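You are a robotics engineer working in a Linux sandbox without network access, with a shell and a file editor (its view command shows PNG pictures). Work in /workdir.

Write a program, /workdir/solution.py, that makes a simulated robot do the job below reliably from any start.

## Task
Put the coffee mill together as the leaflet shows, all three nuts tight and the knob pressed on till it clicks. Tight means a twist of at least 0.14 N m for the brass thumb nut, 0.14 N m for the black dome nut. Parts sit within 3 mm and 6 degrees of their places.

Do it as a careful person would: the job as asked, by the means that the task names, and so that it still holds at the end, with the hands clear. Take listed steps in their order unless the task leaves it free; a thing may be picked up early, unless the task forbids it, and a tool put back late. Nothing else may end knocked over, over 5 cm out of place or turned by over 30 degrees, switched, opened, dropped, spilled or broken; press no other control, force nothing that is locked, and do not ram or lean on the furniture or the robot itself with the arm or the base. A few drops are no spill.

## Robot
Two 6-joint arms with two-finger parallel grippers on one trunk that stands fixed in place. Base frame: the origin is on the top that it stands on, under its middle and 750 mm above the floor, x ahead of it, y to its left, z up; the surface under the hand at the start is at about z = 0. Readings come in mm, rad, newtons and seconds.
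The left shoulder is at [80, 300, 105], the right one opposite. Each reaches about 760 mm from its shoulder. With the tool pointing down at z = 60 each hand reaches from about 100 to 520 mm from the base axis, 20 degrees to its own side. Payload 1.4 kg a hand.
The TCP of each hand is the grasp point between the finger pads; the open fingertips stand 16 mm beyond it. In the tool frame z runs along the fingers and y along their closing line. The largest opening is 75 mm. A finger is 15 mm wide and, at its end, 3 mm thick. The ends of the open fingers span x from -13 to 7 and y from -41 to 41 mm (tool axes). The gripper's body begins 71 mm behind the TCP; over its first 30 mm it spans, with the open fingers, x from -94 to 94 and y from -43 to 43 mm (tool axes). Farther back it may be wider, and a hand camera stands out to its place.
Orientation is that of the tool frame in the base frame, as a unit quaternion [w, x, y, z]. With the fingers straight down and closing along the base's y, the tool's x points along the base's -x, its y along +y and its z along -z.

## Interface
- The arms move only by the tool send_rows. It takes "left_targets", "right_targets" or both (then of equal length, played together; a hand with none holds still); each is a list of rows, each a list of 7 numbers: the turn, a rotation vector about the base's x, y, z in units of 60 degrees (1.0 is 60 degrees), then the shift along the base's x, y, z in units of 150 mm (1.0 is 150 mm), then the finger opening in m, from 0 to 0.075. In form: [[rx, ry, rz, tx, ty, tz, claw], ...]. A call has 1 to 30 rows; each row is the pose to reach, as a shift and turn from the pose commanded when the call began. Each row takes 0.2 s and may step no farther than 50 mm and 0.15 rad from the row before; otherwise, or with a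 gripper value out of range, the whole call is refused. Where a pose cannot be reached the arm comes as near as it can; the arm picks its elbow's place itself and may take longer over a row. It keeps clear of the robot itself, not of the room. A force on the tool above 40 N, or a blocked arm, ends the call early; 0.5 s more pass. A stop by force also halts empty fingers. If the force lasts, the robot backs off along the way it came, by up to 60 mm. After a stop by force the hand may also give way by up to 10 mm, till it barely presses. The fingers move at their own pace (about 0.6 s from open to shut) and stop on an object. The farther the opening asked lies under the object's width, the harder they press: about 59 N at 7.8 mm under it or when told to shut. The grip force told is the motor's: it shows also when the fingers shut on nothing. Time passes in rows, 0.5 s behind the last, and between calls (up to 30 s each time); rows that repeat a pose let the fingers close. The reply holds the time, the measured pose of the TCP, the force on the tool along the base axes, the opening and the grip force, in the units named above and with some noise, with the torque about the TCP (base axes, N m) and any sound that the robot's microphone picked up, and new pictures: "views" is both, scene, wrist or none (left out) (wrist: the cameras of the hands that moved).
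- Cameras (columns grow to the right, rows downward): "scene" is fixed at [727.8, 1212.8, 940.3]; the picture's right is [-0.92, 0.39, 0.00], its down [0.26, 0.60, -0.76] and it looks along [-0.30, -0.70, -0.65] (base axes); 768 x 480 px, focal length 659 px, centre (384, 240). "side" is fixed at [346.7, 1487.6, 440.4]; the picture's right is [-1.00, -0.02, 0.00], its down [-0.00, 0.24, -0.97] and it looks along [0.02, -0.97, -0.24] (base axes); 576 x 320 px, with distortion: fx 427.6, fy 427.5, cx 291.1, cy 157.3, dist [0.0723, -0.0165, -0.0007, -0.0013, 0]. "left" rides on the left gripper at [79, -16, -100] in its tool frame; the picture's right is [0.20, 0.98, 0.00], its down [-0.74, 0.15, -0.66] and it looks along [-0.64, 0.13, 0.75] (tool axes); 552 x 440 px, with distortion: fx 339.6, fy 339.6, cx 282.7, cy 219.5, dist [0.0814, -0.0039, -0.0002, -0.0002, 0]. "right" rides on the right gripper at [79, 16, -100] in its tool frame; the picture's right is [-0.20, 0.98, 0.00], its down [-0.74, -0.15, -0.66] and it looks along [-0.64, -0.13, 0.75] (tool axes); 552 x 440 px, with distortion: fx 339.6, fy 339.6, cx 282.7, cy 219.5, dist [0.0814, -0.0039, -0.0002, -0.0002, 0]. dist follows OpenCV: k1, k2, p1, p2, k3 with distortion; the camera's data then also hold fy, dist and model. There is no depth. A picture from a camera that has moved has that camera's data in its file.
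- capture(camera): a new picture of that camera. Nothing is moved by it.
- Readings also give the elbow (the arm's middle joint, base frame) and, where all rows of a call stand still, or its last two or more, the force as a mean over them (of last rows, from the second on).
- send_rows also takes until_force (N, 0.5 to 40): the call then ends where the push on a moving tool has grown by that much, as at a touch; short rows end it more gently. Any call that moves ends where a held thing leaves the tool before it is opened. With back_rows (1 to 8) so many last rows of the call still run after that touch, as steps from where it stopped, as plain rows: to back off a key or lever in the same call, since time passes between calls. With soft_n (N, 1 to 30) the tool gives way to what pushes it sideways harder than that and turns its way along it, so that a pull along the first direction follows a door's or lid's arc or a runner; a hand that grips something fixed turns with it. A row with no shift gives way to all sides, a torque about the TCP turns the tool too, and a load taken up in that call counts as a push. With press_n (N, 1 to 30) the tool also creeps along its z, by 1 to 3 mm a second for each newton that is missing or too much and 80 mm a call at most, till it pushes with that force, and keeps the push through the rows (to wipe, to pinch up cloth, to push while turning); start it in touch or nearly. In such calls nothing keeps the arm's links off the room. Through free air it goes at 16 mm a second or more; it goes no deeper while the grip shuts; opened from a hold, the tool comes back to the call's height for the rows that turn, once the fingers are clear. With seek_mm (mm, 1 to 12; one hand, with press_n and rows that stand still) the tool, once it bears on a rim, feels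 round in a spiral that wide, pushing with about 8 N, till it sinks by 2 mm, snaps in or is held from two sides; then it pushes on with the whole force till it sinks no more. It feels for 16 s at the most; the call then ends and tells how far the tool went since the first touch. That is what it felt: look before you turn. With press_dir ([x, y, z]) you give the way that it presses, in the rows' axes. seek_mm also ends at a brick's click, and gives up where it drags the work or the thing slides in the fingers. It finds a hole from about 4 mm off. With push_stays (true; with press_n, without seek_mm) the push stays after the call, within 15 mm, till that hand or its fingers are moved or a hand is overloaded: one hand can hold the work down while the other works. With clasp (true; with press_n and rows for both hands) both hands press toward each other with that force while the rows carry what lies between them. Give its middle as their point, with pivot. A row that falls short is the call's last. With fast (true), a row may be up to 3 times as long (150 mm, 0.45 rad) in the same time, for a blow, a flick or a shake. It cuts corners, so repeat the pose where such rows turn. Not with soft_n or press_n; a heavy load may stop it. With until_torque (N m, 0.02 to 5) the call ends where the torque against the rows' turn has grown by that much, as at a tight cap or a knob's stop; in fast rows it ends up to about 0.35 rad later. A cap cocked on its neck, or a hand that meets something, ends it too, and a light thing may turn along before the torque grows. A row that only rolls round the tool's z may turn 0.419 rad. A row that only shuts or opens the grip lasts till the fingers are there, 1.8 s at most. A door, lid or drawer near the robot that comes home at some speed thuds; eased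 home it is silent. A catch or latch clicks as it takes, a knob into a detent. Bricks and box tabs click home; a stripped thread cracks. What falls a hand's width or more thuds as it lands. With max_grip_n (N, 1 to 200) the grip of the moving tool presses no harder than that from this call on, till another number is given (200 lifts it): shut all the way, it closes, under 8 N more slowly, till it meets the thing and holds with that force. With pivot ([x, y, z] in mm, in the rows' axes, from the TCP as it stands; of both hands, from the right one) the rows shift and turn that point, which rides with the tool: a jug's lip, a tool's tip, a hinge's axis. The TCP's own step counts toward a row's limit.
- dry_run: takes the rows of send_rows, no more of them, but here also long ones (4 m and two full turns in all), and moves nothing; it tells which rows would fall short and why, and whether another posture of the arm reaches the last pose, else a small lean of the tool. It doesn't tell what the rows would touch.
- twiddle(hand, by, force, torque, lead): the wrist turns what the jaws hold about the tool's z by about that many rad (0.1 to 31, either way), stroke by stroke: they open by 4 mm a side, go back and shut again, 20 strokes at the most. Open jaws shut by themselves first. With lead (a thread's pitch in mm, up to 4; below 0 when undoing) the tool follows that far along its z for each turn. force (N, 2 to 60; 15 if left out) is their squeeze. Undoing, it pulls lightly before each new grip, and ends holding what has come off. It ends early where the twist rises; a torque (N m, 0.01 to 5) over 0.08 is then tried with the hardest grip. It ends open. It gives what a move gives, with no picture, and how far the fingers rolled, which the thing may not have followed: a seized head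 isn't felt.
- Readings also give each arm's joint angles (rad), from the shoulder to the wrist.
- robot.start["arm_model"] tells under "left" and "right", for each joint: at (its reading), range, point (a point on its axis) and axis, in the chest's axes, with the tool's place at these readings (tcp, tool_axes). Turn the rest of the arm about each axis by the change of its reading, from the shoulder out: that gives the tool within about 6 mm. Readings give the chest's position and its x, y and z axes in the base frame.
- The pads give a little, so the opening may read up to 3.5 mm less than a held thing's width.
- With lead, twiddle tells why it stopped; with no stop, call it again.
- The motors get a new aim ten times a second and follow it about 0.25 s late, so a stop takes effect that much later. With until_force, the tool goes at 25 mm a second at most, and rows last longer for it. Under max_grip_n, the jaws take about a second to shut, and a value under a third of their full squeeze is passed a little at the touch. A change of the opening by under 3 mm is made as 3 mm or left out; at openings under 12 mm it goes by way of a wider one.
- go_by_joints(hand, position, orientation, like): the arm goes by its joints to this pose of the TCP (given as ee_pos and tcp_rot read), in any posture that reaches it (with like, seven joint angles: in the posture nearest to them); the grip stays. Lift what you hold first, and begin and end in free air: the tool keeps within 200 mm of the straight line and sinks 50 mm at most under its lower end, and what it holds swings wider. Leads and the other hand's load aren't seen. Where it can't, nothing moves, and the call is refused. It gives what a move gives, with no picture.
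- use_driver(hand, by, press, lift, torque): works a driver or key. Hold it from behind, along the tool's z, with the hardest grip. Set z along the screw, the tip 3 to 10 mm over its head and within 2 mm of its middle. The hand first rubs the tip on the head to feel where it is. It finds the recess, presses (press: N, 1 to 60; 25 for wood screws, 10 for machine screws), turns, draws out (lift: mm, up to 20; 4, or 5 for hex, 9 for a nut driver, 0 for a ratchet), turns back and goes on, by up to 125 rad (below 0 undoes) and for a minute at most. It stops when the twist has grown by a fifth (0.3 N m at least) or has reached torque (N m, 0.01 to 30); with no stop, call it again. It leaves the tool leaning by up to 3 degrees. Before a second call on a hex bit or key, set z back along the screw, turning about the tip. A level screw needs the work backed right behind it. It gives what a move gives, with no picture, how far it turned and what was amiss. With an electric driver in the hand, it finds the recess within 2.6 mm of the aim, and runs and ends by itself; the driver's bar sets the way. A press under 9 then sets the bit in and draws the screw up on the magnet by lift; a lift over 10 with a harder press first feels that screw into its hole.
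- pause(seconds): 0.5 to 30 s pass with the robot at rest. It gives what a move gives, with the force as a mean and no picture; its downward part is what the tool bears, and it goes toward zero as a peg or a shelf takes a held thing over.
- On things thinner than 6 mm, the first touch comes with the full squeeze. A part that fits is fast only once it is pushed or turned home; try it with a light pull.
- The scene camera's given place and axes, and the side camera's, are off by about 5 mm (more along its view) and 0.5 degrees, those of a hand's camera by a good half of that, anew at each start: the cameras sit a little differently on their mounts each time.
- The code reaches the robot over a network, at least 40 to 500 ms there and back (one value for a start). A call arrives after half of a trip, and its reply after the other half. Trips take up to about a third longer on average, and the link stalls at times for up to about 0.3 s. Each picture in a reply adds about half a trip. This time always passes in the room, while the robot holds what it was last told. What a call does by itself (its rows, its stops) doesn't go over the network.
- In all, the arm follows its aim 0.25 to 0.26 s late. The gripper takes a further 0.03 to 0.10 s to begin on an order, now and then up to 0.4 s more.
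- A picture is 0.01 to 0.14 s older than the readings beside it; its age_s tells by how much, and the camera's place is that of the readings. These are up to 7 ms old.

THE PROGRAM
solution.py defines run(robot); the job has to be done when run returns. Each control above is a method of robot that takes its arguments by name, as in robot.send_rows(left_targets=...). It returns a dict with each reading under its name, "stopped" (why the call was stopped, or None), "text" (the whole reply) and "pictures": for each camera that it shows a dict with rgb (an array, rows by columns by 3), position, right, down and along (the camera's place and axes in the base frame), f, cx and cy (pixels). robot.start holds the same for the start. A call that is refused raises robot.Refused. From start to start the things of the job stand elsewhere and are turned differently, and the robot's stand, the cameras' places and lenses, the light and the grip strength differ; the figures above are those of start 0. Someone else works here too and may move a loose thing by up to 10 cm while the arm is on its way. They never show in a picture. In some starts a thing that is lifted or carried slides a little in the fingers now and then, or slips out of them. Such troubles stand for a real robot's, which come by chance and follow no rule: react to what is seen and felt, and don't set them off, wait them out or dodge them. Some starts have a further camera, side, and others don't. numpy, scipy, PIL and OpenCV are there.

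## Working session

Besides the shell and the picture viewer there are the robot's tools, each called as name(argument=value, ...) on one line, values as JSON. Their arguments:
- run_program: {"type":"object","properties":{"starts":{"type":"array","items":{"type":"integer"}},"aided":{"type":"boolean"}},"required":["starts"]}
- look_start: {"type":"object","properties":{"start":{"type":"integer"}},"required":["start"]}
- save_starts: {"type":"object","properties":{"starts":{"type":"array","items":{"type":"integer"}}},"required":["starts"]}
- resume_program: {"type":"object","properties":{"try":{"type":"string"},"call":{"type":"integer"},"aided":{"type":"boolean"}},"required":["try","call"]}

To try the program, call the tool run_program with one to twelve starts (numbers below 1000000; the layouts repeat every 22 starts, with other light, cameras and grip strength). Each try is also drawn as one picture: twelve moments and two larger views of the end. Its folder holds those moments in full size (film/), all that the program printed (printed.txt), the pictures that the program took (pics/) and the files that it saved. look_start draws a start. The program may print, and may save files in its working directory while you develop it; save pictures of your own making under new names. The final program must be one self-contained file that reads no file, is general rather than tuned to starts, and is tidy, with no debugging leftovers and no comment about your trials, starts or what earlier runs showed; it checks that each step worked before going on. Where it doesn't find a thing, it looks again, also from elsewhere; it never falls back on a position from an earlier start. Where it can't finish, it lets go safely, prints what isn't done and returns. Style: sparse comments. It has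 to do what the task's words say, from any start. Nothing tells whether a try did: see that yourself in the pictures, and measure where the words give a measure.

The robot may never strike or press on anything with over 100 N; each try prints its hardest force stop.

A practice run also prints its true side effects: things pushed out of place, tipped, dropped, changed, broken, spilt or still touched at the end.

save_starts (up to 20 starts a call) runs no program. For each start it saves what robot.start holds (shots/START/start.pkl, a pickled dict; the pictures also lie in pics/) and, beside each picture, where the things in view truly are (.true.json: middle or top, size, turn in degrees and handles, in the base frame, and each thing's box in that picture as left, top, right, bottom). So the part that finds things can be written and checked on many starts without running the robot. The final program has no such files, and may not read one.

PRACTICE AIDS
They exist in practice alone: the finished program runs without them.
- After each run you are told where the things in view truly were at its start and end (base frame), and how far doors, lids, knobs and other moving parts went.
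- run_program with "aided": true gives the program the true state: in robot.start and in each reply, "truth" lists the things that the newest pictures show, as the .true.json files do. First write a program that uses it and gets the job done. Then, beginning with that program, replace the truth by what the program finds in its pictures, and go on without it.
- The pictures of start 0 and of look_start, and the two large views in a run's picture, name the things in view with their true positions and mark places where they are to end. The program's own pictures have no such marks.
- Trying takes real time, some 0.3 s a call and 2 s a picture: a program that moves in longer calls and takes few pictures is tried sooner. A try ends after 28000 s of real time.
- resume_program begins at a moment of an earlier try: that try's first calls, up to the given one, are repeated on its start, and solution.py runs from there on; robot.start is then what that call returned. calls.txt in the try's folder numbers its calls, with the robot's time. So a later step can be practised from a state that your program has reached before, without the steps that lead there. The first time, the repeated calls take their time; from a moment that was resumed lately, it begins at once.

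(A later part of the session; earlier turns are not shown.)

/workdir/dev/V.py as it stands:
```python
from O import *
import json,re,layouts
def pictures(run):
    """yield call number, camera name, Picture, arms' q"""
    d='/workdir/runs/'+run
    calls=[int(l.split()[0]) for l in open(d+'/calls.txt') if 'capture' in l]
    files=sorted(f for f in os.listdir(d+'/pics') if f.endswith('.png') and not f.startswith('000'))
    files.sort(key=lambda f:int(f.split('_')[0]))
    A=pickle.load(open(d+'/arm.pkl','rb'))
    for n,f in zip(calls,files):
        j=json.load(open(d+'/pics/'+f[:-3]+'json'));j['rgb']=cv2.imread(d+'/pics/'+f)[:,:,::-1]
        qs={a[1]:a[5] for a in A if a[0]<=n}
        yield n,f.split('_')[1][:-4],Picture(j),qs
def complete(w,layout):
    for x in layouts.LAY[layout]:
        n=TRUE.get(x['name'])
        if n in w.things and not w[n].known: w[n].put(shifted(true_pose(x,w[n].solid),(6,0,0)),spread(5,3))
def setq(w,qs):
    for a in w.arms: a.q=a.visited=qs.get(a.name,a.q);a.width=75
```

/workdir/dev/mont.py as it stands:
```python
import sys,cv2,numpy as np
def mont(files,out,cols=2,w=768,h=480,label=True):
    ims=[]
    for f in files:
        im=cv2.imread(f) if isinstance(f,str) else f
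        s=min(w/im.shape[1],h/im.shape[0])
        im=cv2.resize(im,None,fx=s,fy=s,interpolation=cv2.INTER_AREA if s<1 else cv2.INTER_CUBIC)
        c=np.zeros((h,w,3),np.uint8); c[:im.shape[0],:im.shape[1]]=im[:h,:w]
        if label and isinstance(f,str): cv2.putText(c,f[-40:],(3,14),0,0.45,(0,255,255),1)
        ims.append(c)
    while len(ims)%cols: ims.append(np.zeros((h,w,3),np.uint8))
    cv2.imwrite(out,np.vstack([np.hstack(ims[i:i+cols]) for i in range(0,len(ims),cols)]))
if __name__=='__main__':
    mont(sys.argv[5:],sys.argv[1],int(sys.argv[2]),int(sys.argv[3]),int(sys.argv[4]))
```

View /workdir/runs/038_start312/film.png

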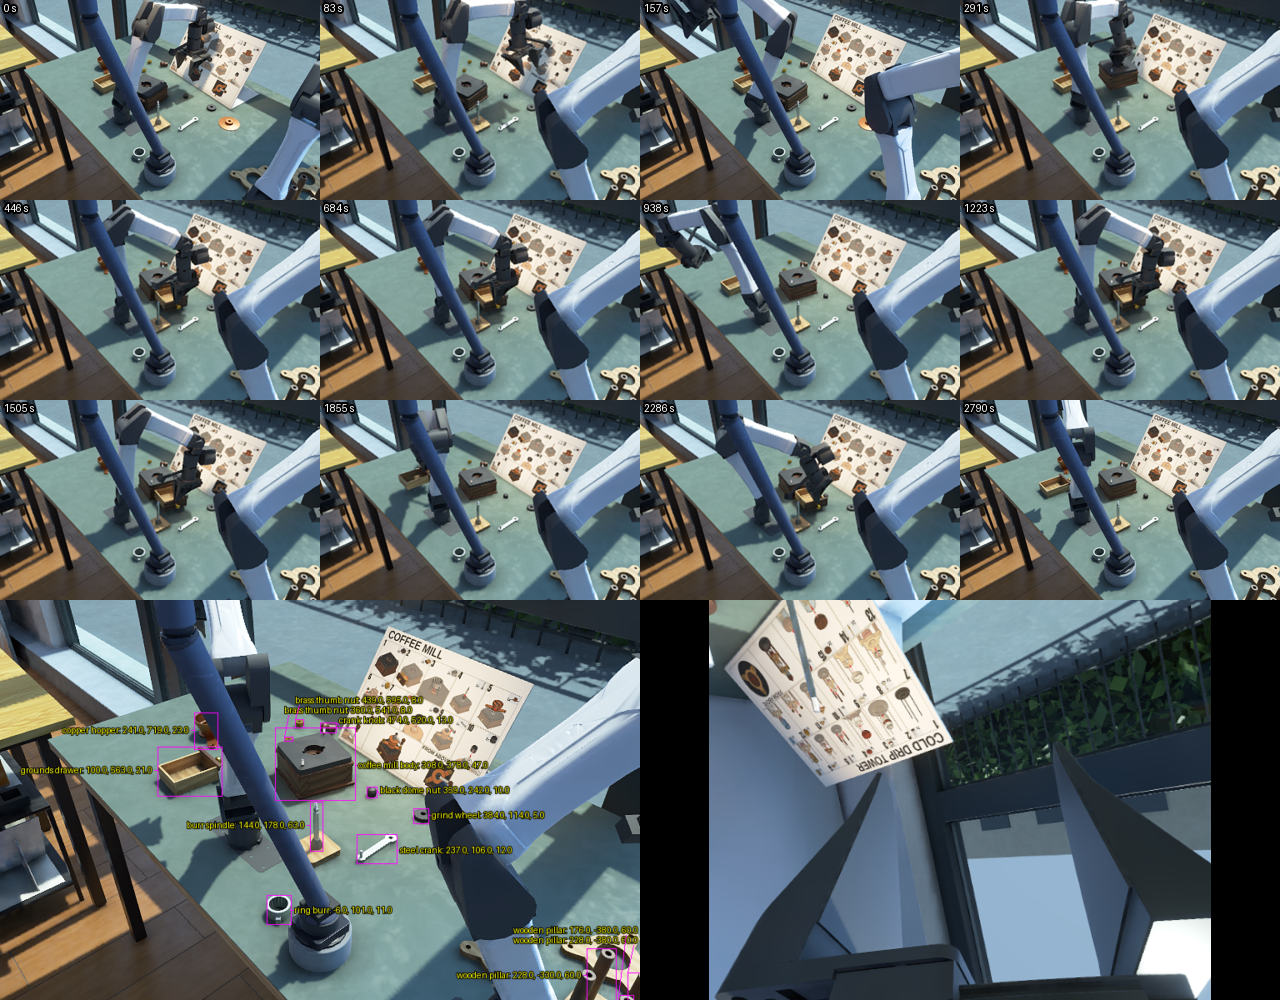

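```bash
cd /workdir; sed -n 40,58p runs/038_start312/log.txt | cut -c1-200; cat dev/pv.py; cat dev/F0.py; ls runs/038_start312/o | head -40; ls runs/038_start312/pics | sed -n 15,40p
```

```text
  follow_up (5, ['hopper', 'ring'], 37, 'real 486')
  follow_up (6, ['hopper', 'ring'], 37, 'real 493')
  follow_up (7, ['hopper', 'ring'], 37, 'real 497')
  follow_up (8, ['hopper', 'ring'], 37, 'real 503')
  follow_up (9, ['hopper', 'ring'], 37, 'real 507')
   see#40 drawer s0.65 p0.37 inn [-0.6 -2.1 -1.4  0.3 -0.  -0.3] 
  note ('hopper', 'worth 0.64', array([235., 730.,  23.]), 'yaw 15 tilt 0', None)
  follow_up (10, ['ring'], 40, 'real 546')
  follow_up (11, ['ring'], 40, 'real 552')
  follow_up (12, ['ring'], 40, 'real 556')
  follow_up (13, ['ring'], 42, 'real 566')
  note ('ring', 'worth 0.58', array([ -7., 108.,  11.]), 'yaw 49 tilt 0', None)
  follow_up (14, [], 50, 'real 608')
   see#53 body s0.78 p0.77 inn [ 0.6  0.  -0.9 -0.2  0.2 -0.1] 
   see#55 body s0.54 p0.71 inn [ 2.2 -2.8 -0.  -1.1 -0.5 -0.1] 
   see#57 body s0.68 p0.89 inn [ 1.5 -1.8 -0.9 -0.8  0.  -0.3] 
  turn 3.141592653589793
  face ('yaw 102', None)
== CK survey call 57 t 256.8 real 627
from V import *
from mont import mont
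run=sys.argv[1];a,b=int(sys.argv[2]),int(sys.argv[3]);k=int(sys.argv[4]) if len(sys.argv)>4 else 6
ims=[]
for n,c,pic,qs in pictures(run):
    if a<=n<=b and len(ims)<k:
        im=np.ascontiguousarray((255*(pic.rgb[:,:,::-1]/255.)**.75).astype('uint8')[::(-1 if c!='scene' else 1),::(-1 if c!='scene' else 1)]);cv2.putText(im,str(n),(5,20),0,.7,(0,255,255),2);ims.append(im)
mont(ims,'/workdir/view/a.png',min(3,len(ims)),520,410)
# ---- stub finder (truth) and tracing
def tr(cls,name,show=lambda s,r,*a,**k:''):
    f=getattr(cls,name)
    def g(s,*a,**k):
        r=f(s,*a,**k)
        try: x=show(s,r,*a,**k)
        except Exception as e: x='?'+repr(e)
        if x is not None: P_(' ',name,x)
        return r
    setattr(cls,name,g)
def pol(w,T): d=T[:3,3]-w.left.base[:3,3];return '%d/%d/%d'%(math.hypot(*d[:2]),bearing(d)/DEG,yaw_of(T)/DEG)
def mv(m): return m and '%s %s w%.0f lean%.0f q%s'%(m.thing.name,m.arm.name,m.hold.width,math.acos(-m.G[2,2])/DEG,m.arm.solve(m.thing.T@m.G,0))
tr(Planner,'to_seat',lambda s,r,t:mv(r) or 'none '+t.name)
tr(Planner,'to_spot',lambda s,r,t,*a:r and mv(r)+' to '+pol(s.world,r.goal)+' tilt%d'%(tilt_of(r.goal)/DEG) or 'none '+t.name)
tr(Planner,'choose_site',lambda s,r:(r,pol(s.world,s.world['body'].T),pol(s.world,s.site)))
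tr(Job,'take',lambda s,r,m:(r,m.thing.name,m.arm.width,'level %.1f/%.1f'%(min(apply(inv(m.hold.frame)@inv(m.thing.T)@m.arm.T,[(-5.4,0,TIP),(5.9,0,TIP)])[:,2]),m.hold.level),'call',s.world.robot.n,'t',s.world.robot.last['time_s'],versus(s.world,m.thing.name)))
tr(Planner,'nudging',lambda s,r,t,*a:r and (t.name,pol(s.world,t.T),r[0].name,r[1],'lean',math.acos(-r[2][2,2])/DEG,r[2][:3,3],r[3]))
tr(Job,'put',lambda s,r,m:(m.thing.name,f6(twist(m.goal,m.thing.T)).round(1),versus(s.world,m.thing.name)))
tr(Job,'seated',lambda s,r,a,t,*k:(r,t.name,t.node.T[:3,3]-SEATS[t.name].place,'tilt %.1f'%(tilt_of(t.node.T)/DEG),versus(s.world,t.name)))
tr(Fitting,'sink',lambda s,r,h:'%.1f %s F%s'%(h,f6(s.offset()).round(1),s.arm.force))
tr(Fitting,'peck',lambda s,r,g:(g,r,f6(s.offset()).round(1)))
tr(Fitting,'press',lambda s,r:(s.snapped(),f6(s.offset()).round(1)))
tr(Turning,'stroke',lambda s,r,a,b,f,*k,**kk:'%d>%d at %d f%s %s tq %.2f h%.1f w%.1f'%(a/DEG,b/DEG,s.at/DEG,f,r,s.arm.torque[2],s.height,s.arm.width))
tr(Fitting,'rub',lambda s,r,g,*a:(g,r,f6(s.offset()).round(1)))
tr(Turning,'tighten',lambda s,r:(r,s.thing.name,s.arm.name,s.G[2,2]))
def truth_of(w,t,m):
    c=[x for x in w.robot.truth or [] if TRUE.get(x['name'])==t.kind];x=min(c,key=lambda x:norm(x['centre']-m),default=None)
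    return x and ((m-x['centre']).round(0),x['yaw'],x['tilt'])
tr(Finder,'note',lambda s,r,t,f,c:(t.name,'worth %.2f'%f.worth,t.middle.round(0),'yaw %.0f tilt %.0f'%(yaw_of(t.T)/DEG,tilt_of(t.T)/DEG),truth_of(s.world,t,t.middle)))
tr(Finder,'inspect',lambda s,r,t,p,*a:None if t.known else ('NOTHING',t.name,p.round(0),truth_of(s.world,t,p),s.world.robot.n))
tr(Finder,'turn',lambda s,r,t,a:a)
tr(Finder,'recognise',lambda s,r,a,t,*k:None if t.known else (t.name,r and round(r.worth,2),s.world.robot.n))
tr(Finder,'face',lambda s,r,t:('yaw %.0f'%(yaw_of(t.T)/DEG),truth_of(s.world,t,t.middle)))
tr(Finder,'in_seat',lambda s,r,t,st:r and (t.name,t.node.T[:3,3]-st.place,yaw_of(t.node.T)/DEG) or None)
tr(Finder,'follow_up',lambda s,r,v,n:(n,[t.name for t in s.lost()],s.world.robot.n,'real %.0f'%(time.time()-s.world.robot.t0)))
look0=Fitting.look
def look(s,keenly=False,across=False,touch=None):
    a=s.offset();r=look0(s,keenly,across,touch)
    if across: P_('  ACROSS',s.thing.name,r,f6(a).round(1),'->',f6(s.offset()).round(1),s.world.robot.n)
    return r
Fitting.look=look
boards0=View.boards
def boards(s,*a):
    r=boards0(s,*a);P_('  boards',s.arm and s.arm.name,[(round(f.worth,2),f.place[:2,3].round(),round(yaw_of(f.place)/DEG)) for f in r[:2]]);return r
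View.boards=boards
tr(Job,'point_crank',lambda s,r:s.crank_error()/DEG)
tr(Job,'swing_crank',lambda s,r,*a:s.crank_error()/DEG)
tr(Thing,'lose',lambda s,r,p:('LOST',s.name,p.round(0)))
def ck(w,name,job):
    S=dict(n=w.robot.n,cov=w.belief.cov,nodes=[(n.T,n.total) for n in w.belief.nodes],site=job.planner.site,table=w.table,fast={k:(t.fast,t.hint) for k,t in w.things.items()},
      things={k:(t.parent and t.parent.name,t.known,t.done,t.slack) for k,t in w.things.items()},
      arms=[(a.q,a.aim,a.bias,a.visited,a.opening,a.held and a.held.name,(a.held_width,a.load)) for a in w.arms])
    pickle.dump(S,open('ck_%s.pkl'%name.replace(' ',''),'wb'));save_arm(); P_('== CK',name,'call',w.robot.n,'t',w.robot.last['time_s'],'real %.0f'%(time.time()-w.robot.t0))
def make_job(robot,path=None):
    if path:
        w=restore(robot,path);S=pickle.load(open(path,'rb'));job=Job.__new__(Job);job.world=w;job.planner=Planner(w);job.finder=Finder(w);job.planner.site,w.table=S['site'],S['table'];job.undo={};job.troubles=job.pointings=0;job.surveyed=True;w.wake=lambda a:None
        for k,(f,h) in S.get('fast',{}).items(): w[k].fast,w[k].hint=f,h
    else:
        pickle.dump(robot.start,open('start.pkl','wb'));job=Job(Proxy(robot))
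    return job
0009.jpg
0012.jpg
0014.jpg
0016.jpg
0019.jpg
0021.jpg
0025.jpg
0031.jpg
0033.jpg
0040.jpg
0053.jpg
0055.jpg
0057.jpg
0060.jpg
0062.jpg
0064.jpg
0067.jpg
0070.jpg
0076.jpg
0081.jpg
0083.jpg
0085.jpg
0088.jpg
0090.jpg
0092.jpg
0093.jpg
0096.jpg
0098.jpg
0102.jpg
0112.jpg
0113.jpg
0119.jpg
0128.jpg
0131.jpg
0141.jpg
0142.jpg
0148.jpg
0157.jpg
0162.jpg
0171.jpg
019_left.json
019_left.png
022_left.json
022_left.png
026_left.json
026_left.png
029_left.json
029_left.png
032_left.json
032_left.png
034_left.json
034_left.png
038_scene.json
038_scene.png
042_left.json
042_left.png
045_left.json
045_left.png
050_scene.json
050_scene.png
054_left.json
054_left.png
057_left.json
057_left.png
061_right.json
061_right.png
```

```bash
cd /workdir; python -c "
import cv2,numpy as np
ims=[cv2.imread('runs/038_start312/o/%04d.jpg'%n) for n in (55,57,93,113)]
ims=[cv2.resize(i,None,fx=.7,fy=.7,interpolation=cv2.INTER_AREA) for i in ims]
cv2.imwrite('view/a.png',np.vstack([np.hstack(ims[:2]),np.hstack(ims[2:])]))"; cat src/25_parts.py; cat dev/V.py dev/O.py
```

```text
# ---------------------------------------------------------------- the kit, each part upright with its foot at z = 0

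STUD = 51.3
STUD_TOP = 93.0
PLATE = 76.0
POCKET = 62.0
FRONT = -65.0
SILL = 9.5
EAR = 4.5
CRANK = 85.0
SPINDLE_TOP = 105.0
FORWARD = pose(R=rx(PI / 2))
DIAGONAL = flat(0, 0, PI / 4)
BOARD = pose((0, -95, 0), rx(60 * DEG))


def kit():
    studs = [flat(s * STUD, s * STUD) for s in (1, -1)]
    body = [prism(rounded(65.1, 65.1, 8.1), POCKET, PLATE), box(-65, 65, FRONT, 65, SILL, 54.2),
            prism(rounded(68.1, 68.1, 4.7, 2), 54.2, POCKET), box(-69.9, 69.9, FRONT, 69.9, 0, SILL),
            box(-46.2, 46.2, FRONT, 46, SILL, 54.2, True), prism(circle(21.9, 16), POCKET, PLATE, True),
            box(-27.6, 27.6, -4.85, 4.85, POCKET, PLATE, True), rod(4.5, 54.2, POCKET, True),
            box(7.5, 16.8, -9.1, 9.1, 54.2, POCKET, True), box(-16.8, -7.5, -9.1, 9.1, 54.2, POCKET, True)]
    body += [rod(2.7, PLATE, STUD_TOP, frame=at) for at in studs]
    drawer = [box(-44.45, 44.45, 0, 107.35, 0, 35.6), box(-39.6, 39.6, 0, 102.45, 4.2, 35.6, True),
              box(-51.75, 51.75, -7.9, 0, 0, 41.5),
              lathe([(4, 7.9), (4, 19.1), (8.8, 21.1), (8.8, 26.3), (5.5, 28.6)], frame=pose((0, 0, 21.3)) @ FORWARD)]
    ring = [rod(20.85, 0, 21.7, n=40), box(-26.5, 26.5, -4.1, 4.1, 0, 11.5), lathe([(13.4, 0), (16.3, 21.7)], True)]
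    spindle = [rod(4, -8, 0), lathe([(12.1, 0), (12.4, 5.9), (6.5, 20.4)]), rod(4.92, 20.4, 84),
               box(-3.35, 3.35, -3.35, 3.35, 84, 92.4), rod(2.75, 92.4, SPINDLE_TOP)]
    block = [prism(rounded(35, 35, 6, 3), 0, 14)]
    ear = [(30, -14.2), *circle(12.1, 12, 72.55, 0, -PI / 2)[:7], (30, 14.2)]
    hopper = [rod(33.7, 0, EAR, n=20), prism(np.vstack([ear, np.negative(ear)]), 0, EAR, frame=DIAGONAL),
              lathe([(27, EAR), (27, 12.2), (40.1, 35.9), (40.1, 45.8)]), rod(22, 0, 10.3, True),
              lathe([(17.1, 10.3), (37, 35.9), (37, 45.8)], True), box(-37.8, 37.8, -2.1, 2.1, 37.7, 45.8),
              rod(9.4, 36.5, 45.8), rod(5.7, 36.5, 45.8, True)]
    hopper += [rod(3.9, 0, EAR, True, at) for at in studs]
    nut = [rod(6.8, 0, 5), rod(10.6, 5, 14.7), rod(3.7, 0, 14.7, True)]
    lid = [lathe([(41.1, 0), (41.1, 2.7), (14.95, 5.4), (14.95, 13.6)]), rod(5.2, 0, 13.6, True)]
    wheel = [rod(19.45, 0, 9.6, n=40), rod(5.6, 0, 9.6, True)]
    crank = [rod(11.75, 0, 7.4, n=14), rod(8.9, 0, 7.4, frame=flat(CRANK, 0), n=14), box(0, CRANK, -7, 7, 0, 7.4),
             rod(2.95, 7.4, 23.2, frame=flat(CRANK, 0)), box(-4, 4, -4, 4, 0, 7.4, True)]
    dome = [lathe([(10.75, 0), (10.75, 12.3), (9, 16.4), (5.1, 19.2), (0.5, 20)])]
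    knob = [lathe([(9.9, 0), (9.9, 18.4), (14.4, 26.7), (13.9, 31.5), (12.6, 34.4), (6.9, 38.4), (0.5, 40)]),
            rod(3.5, 0, 16, True)]
    wedge = prism([(-95, 0), (56.5, 262.5), (96.5, 0)], -212, 212, frame=pose(R=np.eye(3)[[2, 0, 1]]))
    easel = Solid([wedge], 6, 6, rough=8)
    easel.keep_edges(np.minimum(easel.N1[:, 1], easel.N2[:, 1]) < -0.5)
    sweep = Solid([rod(CRANK + 9, -13, 24), rod(CRANK - 6, 7.5, 30, True)], 20, 2)
    return {"body": Solid(body, 2, 1.5, crisp=0.8), "drawer": Solid(drawer, 2, 1.5, crisp=0.85), "sweep": sweep,
            "ring": Solid(ring, turns=2, tilts=(0, 90, 180), roll=90),
            "spindle": Solid(spindle, 1, 0.8, turns=4, crisp=0.8, tilts=(95.3,)),
            "block": Solid(block, 2, 1.5, turns=4),
            "hopper": Solid(hopper, 1.6, 1.2, turns=2, crisp=0.9, tilts=(0, 79), roll=45),
            "nut": Solid(nut, 1, 0.8, turns=0, crisp=0.8, tilts=(0, 52.8, 90, 180)), "lid": Solid(lid, turns=0),
            "wheel": Solid(wheel, turns=0, crisp=0.7), "crank": Solid(crank, crisp=0.9), "easel": easel,
            "dome": Solid(dome, 1, 0.8, turns=0, tilts=(0, 90)), "knob": Solid(knob, turns=0, tilts=(80.4, 0))}


# ---------------------------------------------------------------- the gripper, in tool axes

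TIP = 15.0
PAD = vec(-1.5, 0, 11)
OPEN = 75.0
FINGER = [(-75, 5.6, 3.95, 23, -64), (-63.5, 5.7, 3.05, 22.9, -48.7), (-30.8, 5.8, 0.95, 7.25, -11.2),
          (-5.4, 5.9, -0.5, 2.6, 14.7)]
SLIDE = (-94, 6, -48, 48, -95, -62)


def finger(side, width=0.0):
    sections = [(x0, x1, *sorted((side * y0, side * y1)), z) for x0, x1, y0, y1, z in FINGER]
    return loft(sections, frame=pose((0, side * width / 2, 0)))


def finger_skin():
    x0, x1, y0, y1, z = np.array(FINGER).T
    points = []
    for level in (14.7, 12, 8, 4, 0, -5, -11, -18, -26, -35, -45, -55):
        a, b, c, d = (np.interp(level, z, v) for v in (x0, x1, y0, y1))
        points += [(x, y, level) for x in np.linspace(a, b, 4 if level > 5 else 6) for y in (c, d)]
    return np.array(points)


from O import *
import json,re,layouts
def pictures(run):
    """yield call number, camera name, Picture, arms' q"""
    d='/workdir/runs/'+run
    calls=[int(l.split()[0]) for l in open(d+'/calls.txt') if 'capture' in l]
    files=sorted(f for f in os.listdir(d+'/pics') if f.endswith('.png') and not f.startswith('000'))
    files.sort(key=lambda f:int(f.split('_')[0]))
    A=pickle.load(open(d+'/arm.pkl','rb'))
    for n,f in zip(calls,files):
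        j=json.load(open(d+'/pics/'+f[:-3]+'json'));j['rgb']=cv2.imread(d+'/pics/'+f)[:,:,::-1]
        qs={a[1]:a[5] for a in A if a[0]<=n}
        yield n,f.split('_')[1][:-4],Picture(j),qs
def complete(w,layout):
    for x in layouts.LAY[layout]:
        n=TRUE.get(x['name'])
        if n in w.things and not w[n].known: w[n].put(shifted(true_pose(x,w[n].solid),(6,0,0)),spread(5,3))
def setq(w,qs):
    for a in w.arms: a.q=a.visited=qs.get(a.name,a.q);a.width=75
from S import *
os.makedirs('/tmp/off',exist_ok=True);os.chdir('/tmp/off')
exec(open('/workdir/dev/H.py').read())
P_=print
class Fake:
    Refused=Exception
    def __init__(s,start): s.start=start
    def dry_run(s,**k): return {'text':''}
def off(path):
    path='/workdir/runs/'+path
    st=pickle.load(open(os.path.dirname(path)+'/start.pkl','rb'));return restore(Fake(st),path)
def offj(path):
    w=off(path);S=pickle.load(open('/workdir/runs/'+path,'rb'));P=Planner(w);P.site,w.table=S['site'],S['table']
    for k,(f,h) in S.get('fast',{}).items(): w[k].fast,w[k].hint=f,h
    return w,P
def why(w,P,t):
    import collections
    for arm in w.arms:
        way=[t.T,lifted(t.T,P.rise(t))];cost=P.ease(arm,t,[way])[0];C=collections.Counter()
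        for g in np.flatnonzero(np.isfinite(cost)):
            G,op=P.tools[t.kind][g],P.holds[t.kind][g].opening
            path=[arm.solve(T@G,.03) for T in [way[0],lifted(way[0],15),way[1]]]
            if any(q is None for q in path): C['ik']+=1;continue
            base=w.room(arm,path,op,None,[],-2,True)
            each={n:w.room(arm,path,op,None,[(o.solid,o.T)],-2,True) for n,o in w.things.items() if o.known and o is not t}
            n=min(each,key=each.get)
            C[('base',int(base//5*5)) if base<.5 else (n,int(each[n]//5*5)) if each[n]<.5 else 'self' if w.room(arm,path[:2],op,None,[(t.solid,way[0])],-2,True)<-.5 else 'ok']+=1
        print(arm.name,np.isfinite(cost).sum(),dict(C))
```

View /workdir/view/a.png

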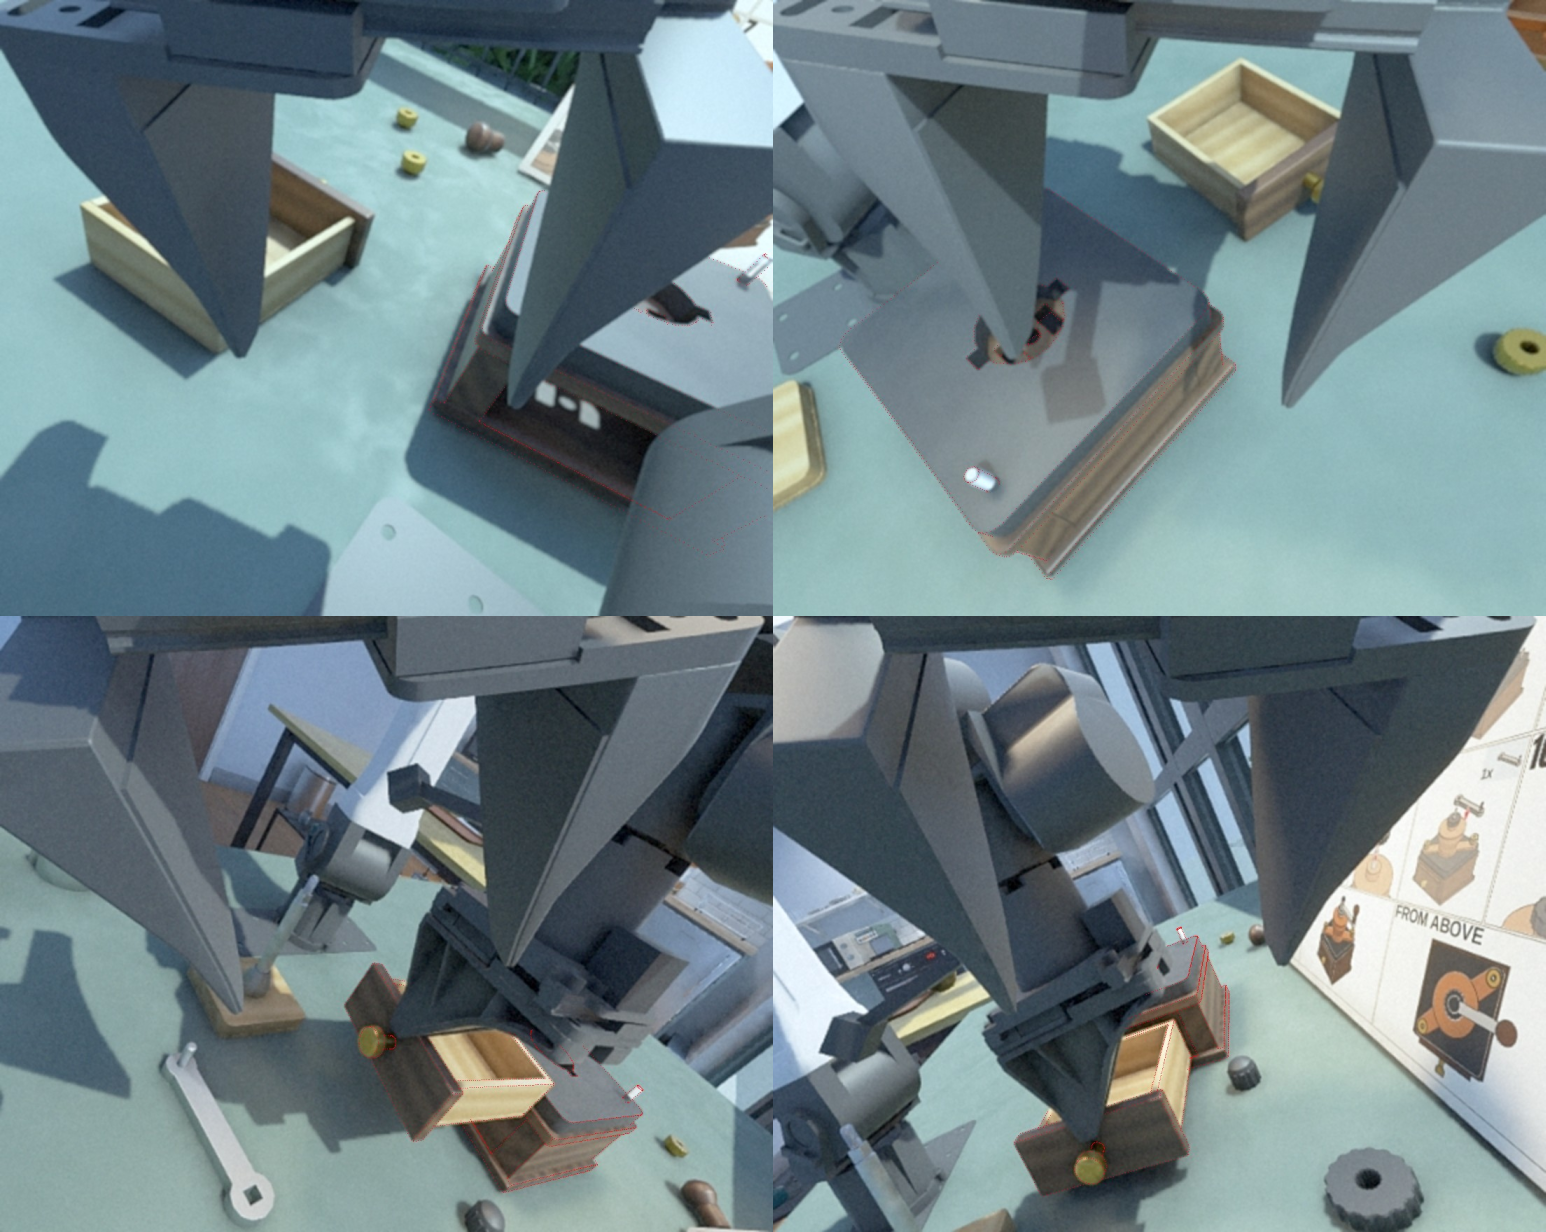

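```bash
cd /workdir; sed -n '505,556p' runs/038_start311/calls.txt | cut -c1-70 | awk '{printf "%s | ", $0} NR%3==0{print ""}'; cd dev; python pv.py 038_start311 508 533 9
```

```text
505 1030.8 s send_rows | 506 1032.4 s send_rows | 507 1034.4 s send_rows | 
508 1035.3 s go_by_joints | 509 1037.1 s send_rows | 510 1040.8 s send_rows | 
511 1044.2 s send_rows | 512 1044.3 s capture | 513 1048.9 s send_rows | 
514 1049.9 s send_rows | 515 1050.1 s capture | 516 1056.3 s send_rows | 
517 1059.4 s send_rows | 518 1059.5 s capture | 519 1065.5 s send_rows | 
520 1070.7 s send_rows | 521 1070.8 s capture | 522 1076.2 s send_rows | 
523 1079.3 s send_rows | 524 1082.0 s send_rows | 525 1082.2 s capture | 
526 1087.5 s send_rows | 527 1090.8 s send_rows | 528 1095.4 s send_rows | 
529 1095.5 s capture | 530 1106.4 s send_rows | 531 1114.0 s send_rows | 
532 1114.2 s capture | 533 1119.3 s dry_run | 534 1120.8 s send_rows | 
535 1127.6 s send_rows | 536 1128.8 s send_rows | 537 1129.0 s capture | 
538 1132.5 s send_rows | 539 1132.7 s capture | 540 1139.8 s send_rows | 
541 1142.2 s send_rows | 542 1142.4 s capture | 543 1149.5 s send_rows | 
544 1150.5 s send_rows | 545 1150.7 s capture | 546 1160.6 s send_rows | 
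547 1161.6 s send_rows | 548 1161.7 s capture | 549 1171.5 s send_rows | 
550 1173.4 s send_rows | 551 1173.5 s capture | 552 1183.8 s send_rows | 
553 1183.9 s capture | 554 1198.8 s send_rows | 555 1203.0 s send_rows | 
```

View /workdir/view/a.png

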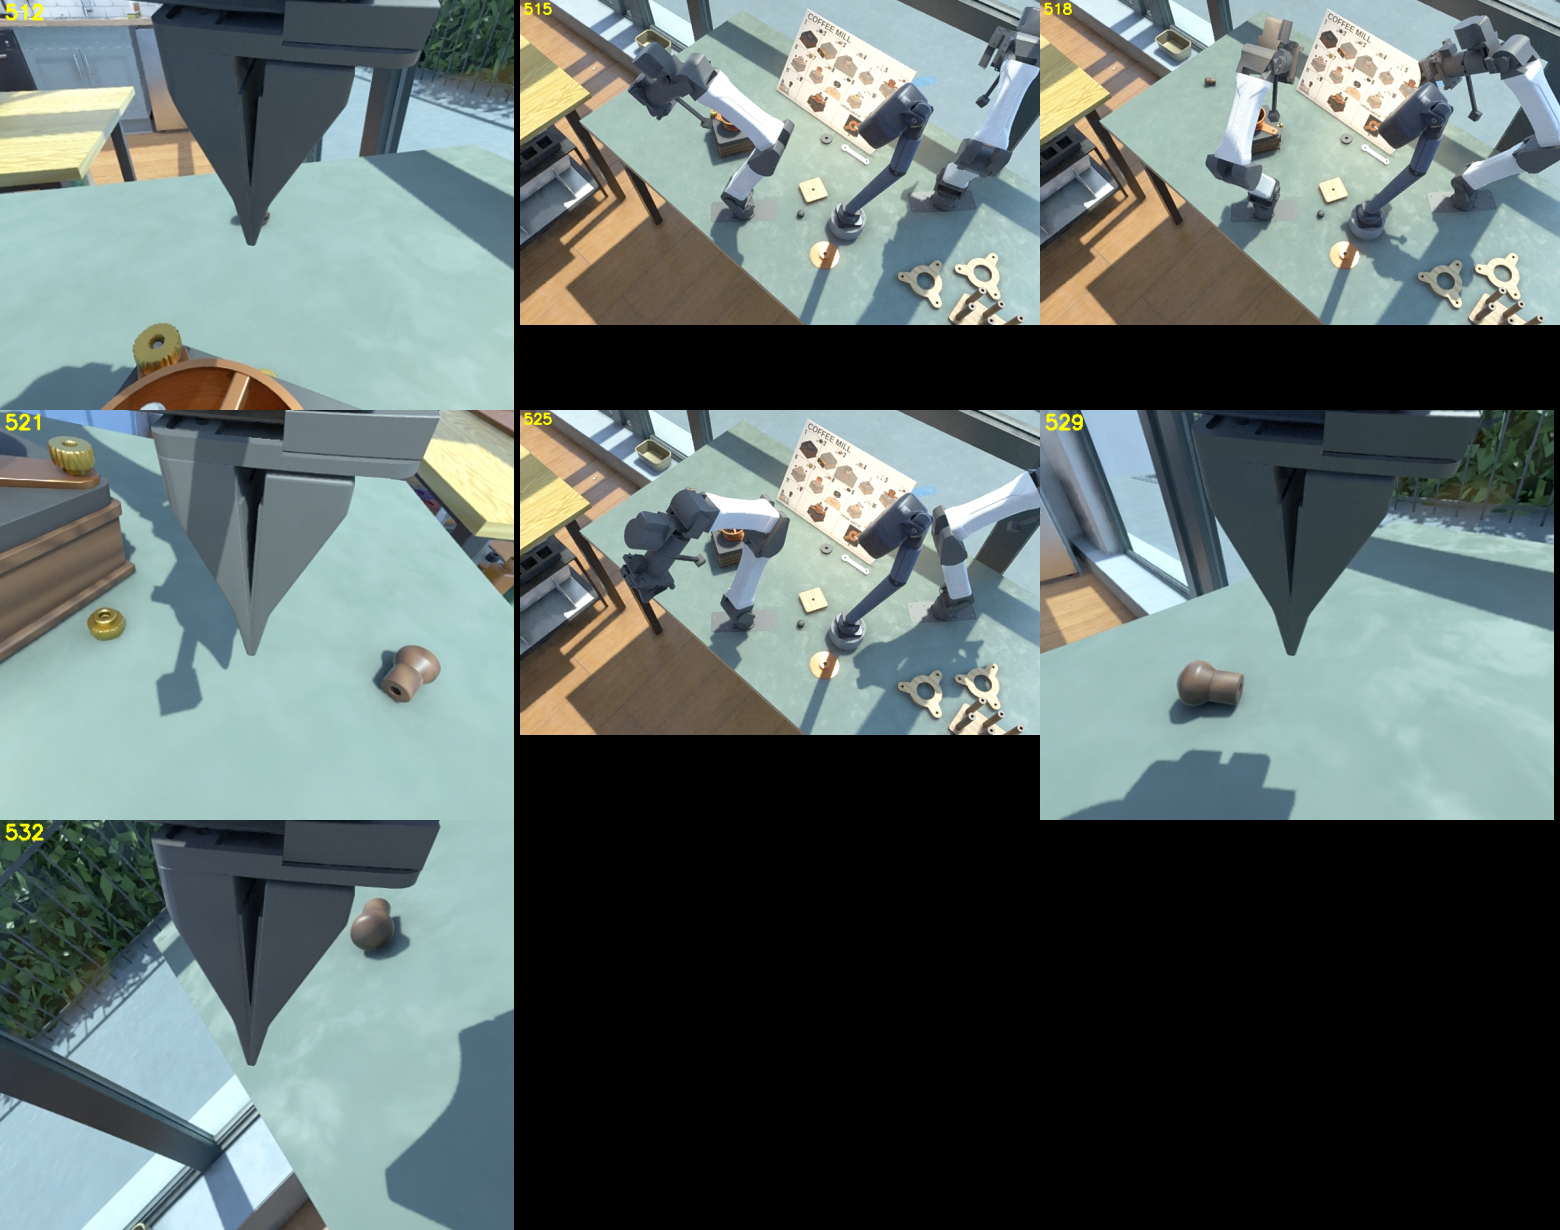

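```bash
cd /workdir; cat src/70_search.py; sed -n 1,75p src/30_vision.py
```

```text
# ---------------------------------------------------------------- finding things

GLARE = (-0.09, 0.03, 0.35)
TINTS = {  # how much greener, warmer and brighter than the table round it a thing looks
    "body": [(-0.08, 0.05, -0.15), (-0.07, 0.2, -0.55)],
    "drawer": [(-0.03, 0.48, 0.05), (-0.05, 0.35, -0.5)], "hopper": [(-0.11, 0.8, -0.7), (-0.09, 0.5, -0.4)],
    "lid": [(-0.08, 0.7, -0.3), (-0.06, 0.45, 0.2), GLARE], "block": [(-0.03, 0.36, 0.22)],
    "spindle": [(-0.04, 0.05, -0.3), GLARE], "crank": [(-0.08, 0, 0), GLARE], "ring": [(-0.05, 0, -0.2), GLARE],
    "wheel": [(-0.08, 0.02, -0.25)], "knob": [(-0.11, 0.34, -0.52)], "dome": [(-0.07, 0, -0.5)],
    "nut": [(0.09, 0.55, -0.15), (0, 0.3, 0.3), GLARE]}
GREEN = 2.0
DRAWINGS = [(-162, 217), (-40, 42), (115, 48)]
BLANKS = [(-175, 258), (-100, 258), (-110, 170), (-105, 45), (25, 45), (-90, 75), (60, 45), (185, 25), (180, 80)]


class View:
    """A picture of a hand's camera or the scene camera, with where the robot was when it was taken."""

    def __init__(self, world, pic, arm=None):
        self.world, self.pic, self.arm, then = world, pic, arm, arm and arm.camera()
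        self.source = (lambda: then) if arm else world.scene.value
        self.rigid = world.hands(self.camera, arm)
        self.robot = np.zeros(pic.size[::-1], np.uint8)
        columns = [(*a.base[:2, 3], z, 42) for a in world.arms for z in (0, 50, 100)]
        columns += [(0, 0, z, MAST) for z in (0, 40)] + [(*p, 25) for p in np.linspace(*MAST_LINE, 20)]
        for plate in (rounded(38, 103, 5) + a.base[:2, 3] - (5, 0) for a in world.arms):
            self.cover(self.robot, apply(inv(self.camera), np.c_[plate, np.zeros(len(plate))]))
        for *p, radius in np.vstack([columns] + [outer_balls(a, a.q, a.width) for a in world.arms if a is not arm]):
            C = apply(inv(self.camera), p)
            if C[2] > 1.5 * radius:
                cv2.circle(self.robot, pic.project(C).astype(int).tolist(), int(radius * pic.focal[0] / C[2]), 1, -1)

    @property
    def camera(self):
        return self.source().T

    def screens(self, thing):
        return self.rigid + [(t.solid, inv(self.camera) @ t.T, 1.0) for t in self.world.things.values()
                             if t.known and not t.on(thing)]

    def cover(self, mask, P):
        if np.any(P[:, 2] > 25):
            cv2.fillConvexPoly(mask, cv2.convexHull(self.pic.project(P[P[:, 2] > 25]).astype(np.int32)), 1)

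    def bare(self, thing):
        """Which pixels show neither the robot nor anything known."""
        taken = self.robot.copy()
        for solid, T, _ in self.screens(thing):
            self.cover(taken, apply(T, solid.shell))
        return 1 - cv2.dilate(taken, np.ones((3, 3)))

    def spots(self, thing, bare, centre, reach, count):
        """Places within reach of a centre where the table has a patch of a thing's size and tint."""
        solid = thing.solid
        size = min(solid.hi[:2] - solid.lo[:2]) / 2
        fine = math.ceil(size / 15)
        n = math.ceil((reach + 2.5 * size) / (size / 4))
        ticks = (np.arange(-n * fine, n * fine) + 0.5) * size / 4 / fine
        level = np.full((len(ticks),) * 2, min(solid.middle[2] * 1.2, 1.3 * size))
        P = np.dstack([*np.meshgrid(centre[0] + ticks, centre[1] + ticks), level])
        C = apply(inv(self.camera), P)
        uv = self.pic.project(C)
        valid = self.pic.within(uv) & (C[..., 2] > 50) & (self.pic.sample(bare, uv) > 0)
        if valid.sum() < 10:
            return []
        patch = self.pic.sample(self.pic.tints, uv)
        green = np.percentile(patch[valid, 0], 75)
        patch[~valid] = np.median(patch[valid & (np.abs(patch[..., 0] - green) <= 1)], 0)
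        patch, P = (cv2.resize(a, (2 * n, 2 * n), interpolation=cv2.INTER_AREA) for a in (patch, P))
        table = cv2.medianBlur(np.clip(patch * 8 + (128, 128, 0), 0, 255).astype(np.uint8), 21) / 8 - (16, 16, 0)
        change = cv2.GaussianBlur(patch - table, (0, 0), 2)
        scores = []
        for tint in TINTS[thing.kind] / TINT_SPREAD:
            along = change @ unit(tint)
            aside = np.linalg.norm(change - along[..., None] * unit(tint), axis=2)
            scores.append(np.tanh(along / norm(tint)) - 0.5 * aside / norm(tint))
        score = np.max(scores, 0) - 0.2 * np.maximum(0.6 * green - table[..., 0], 0)
        score[np.linalg.norm(P[..., :2] - centre[:2], axis=2) > reach] = -1
        return [P[int(v) + n, int(u) + n, :2] for value, (u, v) in peaks(score, count, 4) if value > 0.1]

    def boards(self, easel, centre, reach, count):
        """The best fits of the leaflet: not green, with its dark drawings and with the table before it."""
        pic, back, ticks, starts = self.pic, inv(self.camera), np.arange(-reach, reach + 1, 10), []
        bare = self.bare(easel)
        grid = np.array([(centre[0] + x, centre[1] + y, 0) for x in ticks for y in ticks if math.hypot(x, y) < reach])
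        probes = np.vstack([apply(BOARD, np.c_[DRAWINGS + BLANKS, np.zeros(12)]), [(x, -120, 0) for x in (-150, 0, 150)]])
        tints = np.where(bare[..., None] > 0, cv2.blur(pic.tints, (7, 7)), np.nan).astype(np.float32)
        P, along, maps = easel.solid.P[::4], easel.solid.T[::4], pic.edge_maps(3)
        for R in map(rz, np.arange(90) * 4 * DEG):
            at = grid[unit(grid - self.world.left.base[:3, 3] * (1, 1, 0)) @ R[:, 1] > 0.5]
            if not len(at):
                continue
            uv = pic.project(apply(back, at[:, None] + probes @ R.T))
            green, _, light = np.where(pic.within(uv), np.moveaxis(pic.sample(tints, uv), 2, 0), np.nan)
            green = np.nan_to_num(np.tanh(green - GREEN))
            darker = np.nan_to_num(np.tanh(light[:, 3:12].reshape(-1, 3, 3) - light[:, :3, None] - 0.5)).mean((1, 2))
            look = darker + np.minimum(green[:, 12:].mean(1), 0.3) - np.maximum(green[:, 3:12].mean(1), -0.3)
            at, look = at[look > 0.4], look[look > 0.4]
            uv, ahead = (pic.project(apply(back, at[:, None] + Q @ R.T)) for Q in (P, P + along))
            bins = np.round(np.arctan2(*(ahead - uv)[..., ::-1].transpose(2, 0, 1)) * 12 / PI + 6).astype(int) % 12
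            u, v = np.clip(uv.round().astype(int), 0, np.subtract(pic.size, 1)).transpose(2, 0, 1)
            score = np.mean(np.where(pic.within(uv) & (bare[v, u] > 0), maps[bins, v, u] / 127, 0.15), 1) + 0.3 * look
            starts += [(score[k], look[k], back @ pose(at[k], R)) for k in np.argsort(-score)[:2]]
        fits = []
        for _, look, T in sorted(starts, key=lambda s: -s[0])[:count]:
            fits.append(self.refine(easel, T, self.screens(easel), 4))
            fits[-1].worth += 0.5 * (look - 1.2)
        return sorted(fits, key=lambda f: -f.worth)

    def refine(self, thing, T, screens, width):
        A, solid = adjoint(inv(T)), thing.solid
        cov = A @ self.world.belief.spread(self.source()) @ A.T + solid.sliding(self.camera @ T, 30, 10)
        cov += spread(0.5, 0.5)
        fit = Fit(self.pic, solid, T, T, cov, screens, (width, 2.5, 1.5, 1.0))
        odd = surprise(cov, twist(T, fit.T), *fit.blunted()) if fit.shown else 0
        fit.place = self.camera @ fit.T
        fit.worth = fit.score / solid.crisp ** 0.5 - 0.07 * math.log1p(odd / 6) - 0.2 * max(0.8 - fit.part, 0)
        return fit

    def flaw(self, thing, T, bare):
        """How badly the colours inside and round an outline suit a thing that lies on the table."""
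        pic, solid = self.pic, thing.solid
        uv = pic.project(apply(T, solid.hull))
        pad = 7 + 0.05 * np.ptp(uv, axis=0).max()
        uv = np.stack(np.meshgrid(*np.linspace(uv.min(0) - pad, uv.max(0) + pad, 30).T), -1).reshape(-1, 2)
        uv = uv[pic.within(uv) & (pic.sample(bare, uv) > 0)]
        far = norm(apply(T, solid.middle))
        P, eye, pixel = apply(inv(T), pic.rays(uv) * (far + 2 * solid.radius)), inv(T)[:3, 3], far / pic.focal[0]
        inside, around = solid.hides(P, eye), solid.hides(P, eye, pad * pixel) & ~solid.hides(P, eye, 2.5 * pixel)
        if inside.sum() < 5 or around.sum() < 5:
            return 1.0
        inside, around = pic.sample(pic.tints, uv[inside]), pic.sample(pic.tints, uv[around])
        table = np.median(around, 0)
        miss = np.linalg.norm(np.median(inside, 0) - table - TINTS[thing.kind] / TINT_SPREAD, axis=1).min()
        mixed = np.mean((np.abs(around[:, 0] - table[0]) > 1.4) | (around[:, 1] > table[1] + 2))
        return 0.1 * max(miss - 1.3, 0) + 0.4 * mixed + 0.15 * max(GREEN - table[0], 0)

    def examine(self, thing, spot, bare, attitudes, slide=0.6):
        """The best fit of a thing that lies in one of the attitudes near a spot of the table, or None."""
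        pic, solid, camera, starts = self.pic, thing.solid, self.camera, []
        back = inv(camera)
        middle = apply(back, (*spot, solid.middle[2]))
        pixels = solid.radius * pic.focal[0] / norm(middle)
        screens = [s for s in self.screens(thing) if overlaps(solid, pose(middle - solid.middle), *s[:2])]
        for R in attitudes:
            T = back @ solid.resting(*spot, R)
            line = Outline(pic, solid, T, screens, 120 if slide > 0.2 else 300)
            score = line.slide(T, int(4 + slide * pixels), min(5, 1 + int(slide * pixels / 18)))
            for value, shift in peaks(score, 2) if line.shown > 0.4 * line.whole else ():
                ray = camera[:3, :3] @ pic.rays(pic.project(apply(T, solid.middle)) + shift)
                drop = apply(camera @ T, solid.middle)[2] - camera[2, 3]
                starts.append((value, back @ solid.resting(*(camera[:3, 3] + ray * drop / ray[2])[:2], R)))
        starts = sorted(starts, key=lambda s: -s[0])[:min(6, 1 + len(attitudes))]
        fits = [self.refine(thing, T, screens, 2 + pixels / 25) for _, T in starts]
        fits = [fit for fit in fits if fit.part > 0.4]
        for fit in fits:
            lay = thing.hint is not None and thing.hint[2] < solid.radius
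            tipped = lay and abs(tilt_of(fit.place) - tilt_of(thing.T)) > 25 * DEG
            fit.worth -= self.flaw(thing, fit.T, bare) + 0.08 * tipped
            fit.spot = apply(fit.place, solid.middle)
        return best_of(fits)

    def sightings(self, thing, centre, reach, count):
        """The best fit at each of the likeliest spots, best first. Only what has been lost may have tipped over."""
        bare, solid = self.bare(thing), thing.solid
        stances = solid.stances[:1 if thing.hint is None else None]
        fits = (best_of(self.examine(thing, spot, bare, solid.attitudes(stance)) for stance in stances)
                for spot in self.spots(thing, bare, centre, reach, count))
        return sorted(filter(None, fits), key=lambda f: -f.worth)

    def closely(self, thing, spot, reach):
        """Sightings near a spot, each tried again in all its turns."""
        bare, solid = self.bare(thing), thing.solid
        fits = self.sightings(thing, spot, reach, 3) + [self.examine(thing, spot[:2], bare, solid.attitudes(solid.stances[0]))]
        found = []
        for fit in sorted(filter(None, fits), key=lambda f: -f.worth):
            if fit.worth > 0 and all(norm(fit.spot - other.spot) > 0.6 * solid.radius for other in found):
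                attitudes = solid.attitudes(solid.level(fit.place))
                found.append(best_of([fit, self.examine(thing, fit.spot[:2], bare, attitudes, 0.15)]))
        return found


def best_of(fits):
    return max(filter(None, fits), key=lambda f: f.worth, default=None)

# ---------------------------------------------------------------- pictures

FAINT = 0.018
TINT_SPREAD = vec(0.025, 0.13, 0.25)


class Picture:
    def __init__(self, data):
        self.rgb = np.ascontiguousarray(data["rgb"])
        self.size = self.rgb.shape[1::-1]
        self.focal = vec(data["f"], data.get("fy", data["f"]))
        self.centre = vec(data["cx"], data["cy"])
        self.dist = np.array(data.get("dist", np.zeros(5)), float)
        u, _, v = np.linalg.svd(np.array([data["right"], data["down"], data["along"]], float).T)
        self.given = pose(data["position"], u @ v)

    @property
    @functools.lru_cache(1)
    def tone(self):
        return cv2.GaussianBlur(np.log(self.rgb.astype(np.float32) + 24), (0, 0), 0.6)

    @property
    @functools.lru_cache(1)
    def tints(self):
        """How green, warm and bright each pixel is."""
        r, g, b = np.moveaxis(self.tone, 2, 0)
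        return np.dstack([g - (r + b) / 2, r - b, (r + g + b) / 3]) / TINT_SPREAD.astype(np.float32)

    def project(self, P):
        x = P[..., :2] / np.maximum(P[..., 2:], 1.0)
        r2 = np.minimum(np.sum(x * x, -1, keepdims=True), 2.0)
        return x * (1 + r2 * (self.dist[0] + r2 * self.dist[1])) * self.focal + self.centre

    def rays(self, uv):
        x = y = (np.asarray(uv, float) - self.centre) / self.focal
        for _ in range(4):
            r2 = np.sum(x * x, -1, keepdims=True)
            x = y / (1 + r2 * (self.dist[0] + r2 * self.dist[1]))
        return unit(np.concatenate([x, np.ones_like(x[..., :1])], -1))

    def within(self, uv, margin=3):
        return np.all((uv > margin) & (uv < np.array(self.size) - 1 - margin), -1)

    def sample(self, image, uv):
        grid = uv.reshape(len(uv), -1, 2).astype(np.float32)
        out = cv2.remap(image, grid, None, cv2.INTER_LINEAR, borderMode=cv2.BORDER_REPLICATE)
        return out.reshape(uv.shape[:-1] + image.shape[2:])

    @functools.lru_cache(1)
    def edges(self):
        """For each of 12 directions, how clearly each pixel is on an edge of that direction (0 to 127)."""
        gx, gy = (cv2.Sobel(self.tone, -1, i, 1 - i, scale=1 / 8) for i in (1, 0))
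        xx, yy, xy = (cv2.GaussianBlur((a * b).mean(2), (0, 0), 0.6) for a, b in ((gx, gx), (gy, gy), (gx, gy)))
        power, angle = np.hypot(xx - yy, 2 * xy), 0.5 * np.arctan2(2 * xy, xx - yy)
        crest = np.minimum(power / (cv2.dilate(power, np.ones((3, 3))) + 1e-9), 1)
        strength = 127 * power / (power + FAINT ** 2) * crest
        return [np.rint(strength * np.exp(-(wrap(angle - k * PI / 12, PI) / 0.27) ** 2)).astype(np.uint8)
                for k in range(12)]

    @functools.lru_cache(5)
    def edge_maps(self, slack):
        """For each direction, how much nearer a pixel is to an edge of that direction than to others."""
        disc = cv2.getStructuringElement(cv2.MORPH_ELLIPSE, (2 * slack + 1,) * 2)
        near = np.array([cv2.GaussianBlur(cv2.dilate(m, disc), (0, 0), 0.4 + 0.5 * slack) for m in self.edges()])
        return near.view(np.int8) - np.rint(0.8 * near.mean(0)).astype(np.int8)


class Outline:
    """The visible edge points of a solid that lies at pose T in a picture's camera axes."""

    def __init__(self, pic, solid, T, screens=(), most=500):
        k, rim = solid.outline(inv(T)[:3, 3])
        self.pic, self.P, self.T = pic, solid.P[k], solid.T[k]
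        uv, _, scale = self.place(T)
        weight = solid.length[k] * scale * np.where(rim, 1.0, 0.6)
```

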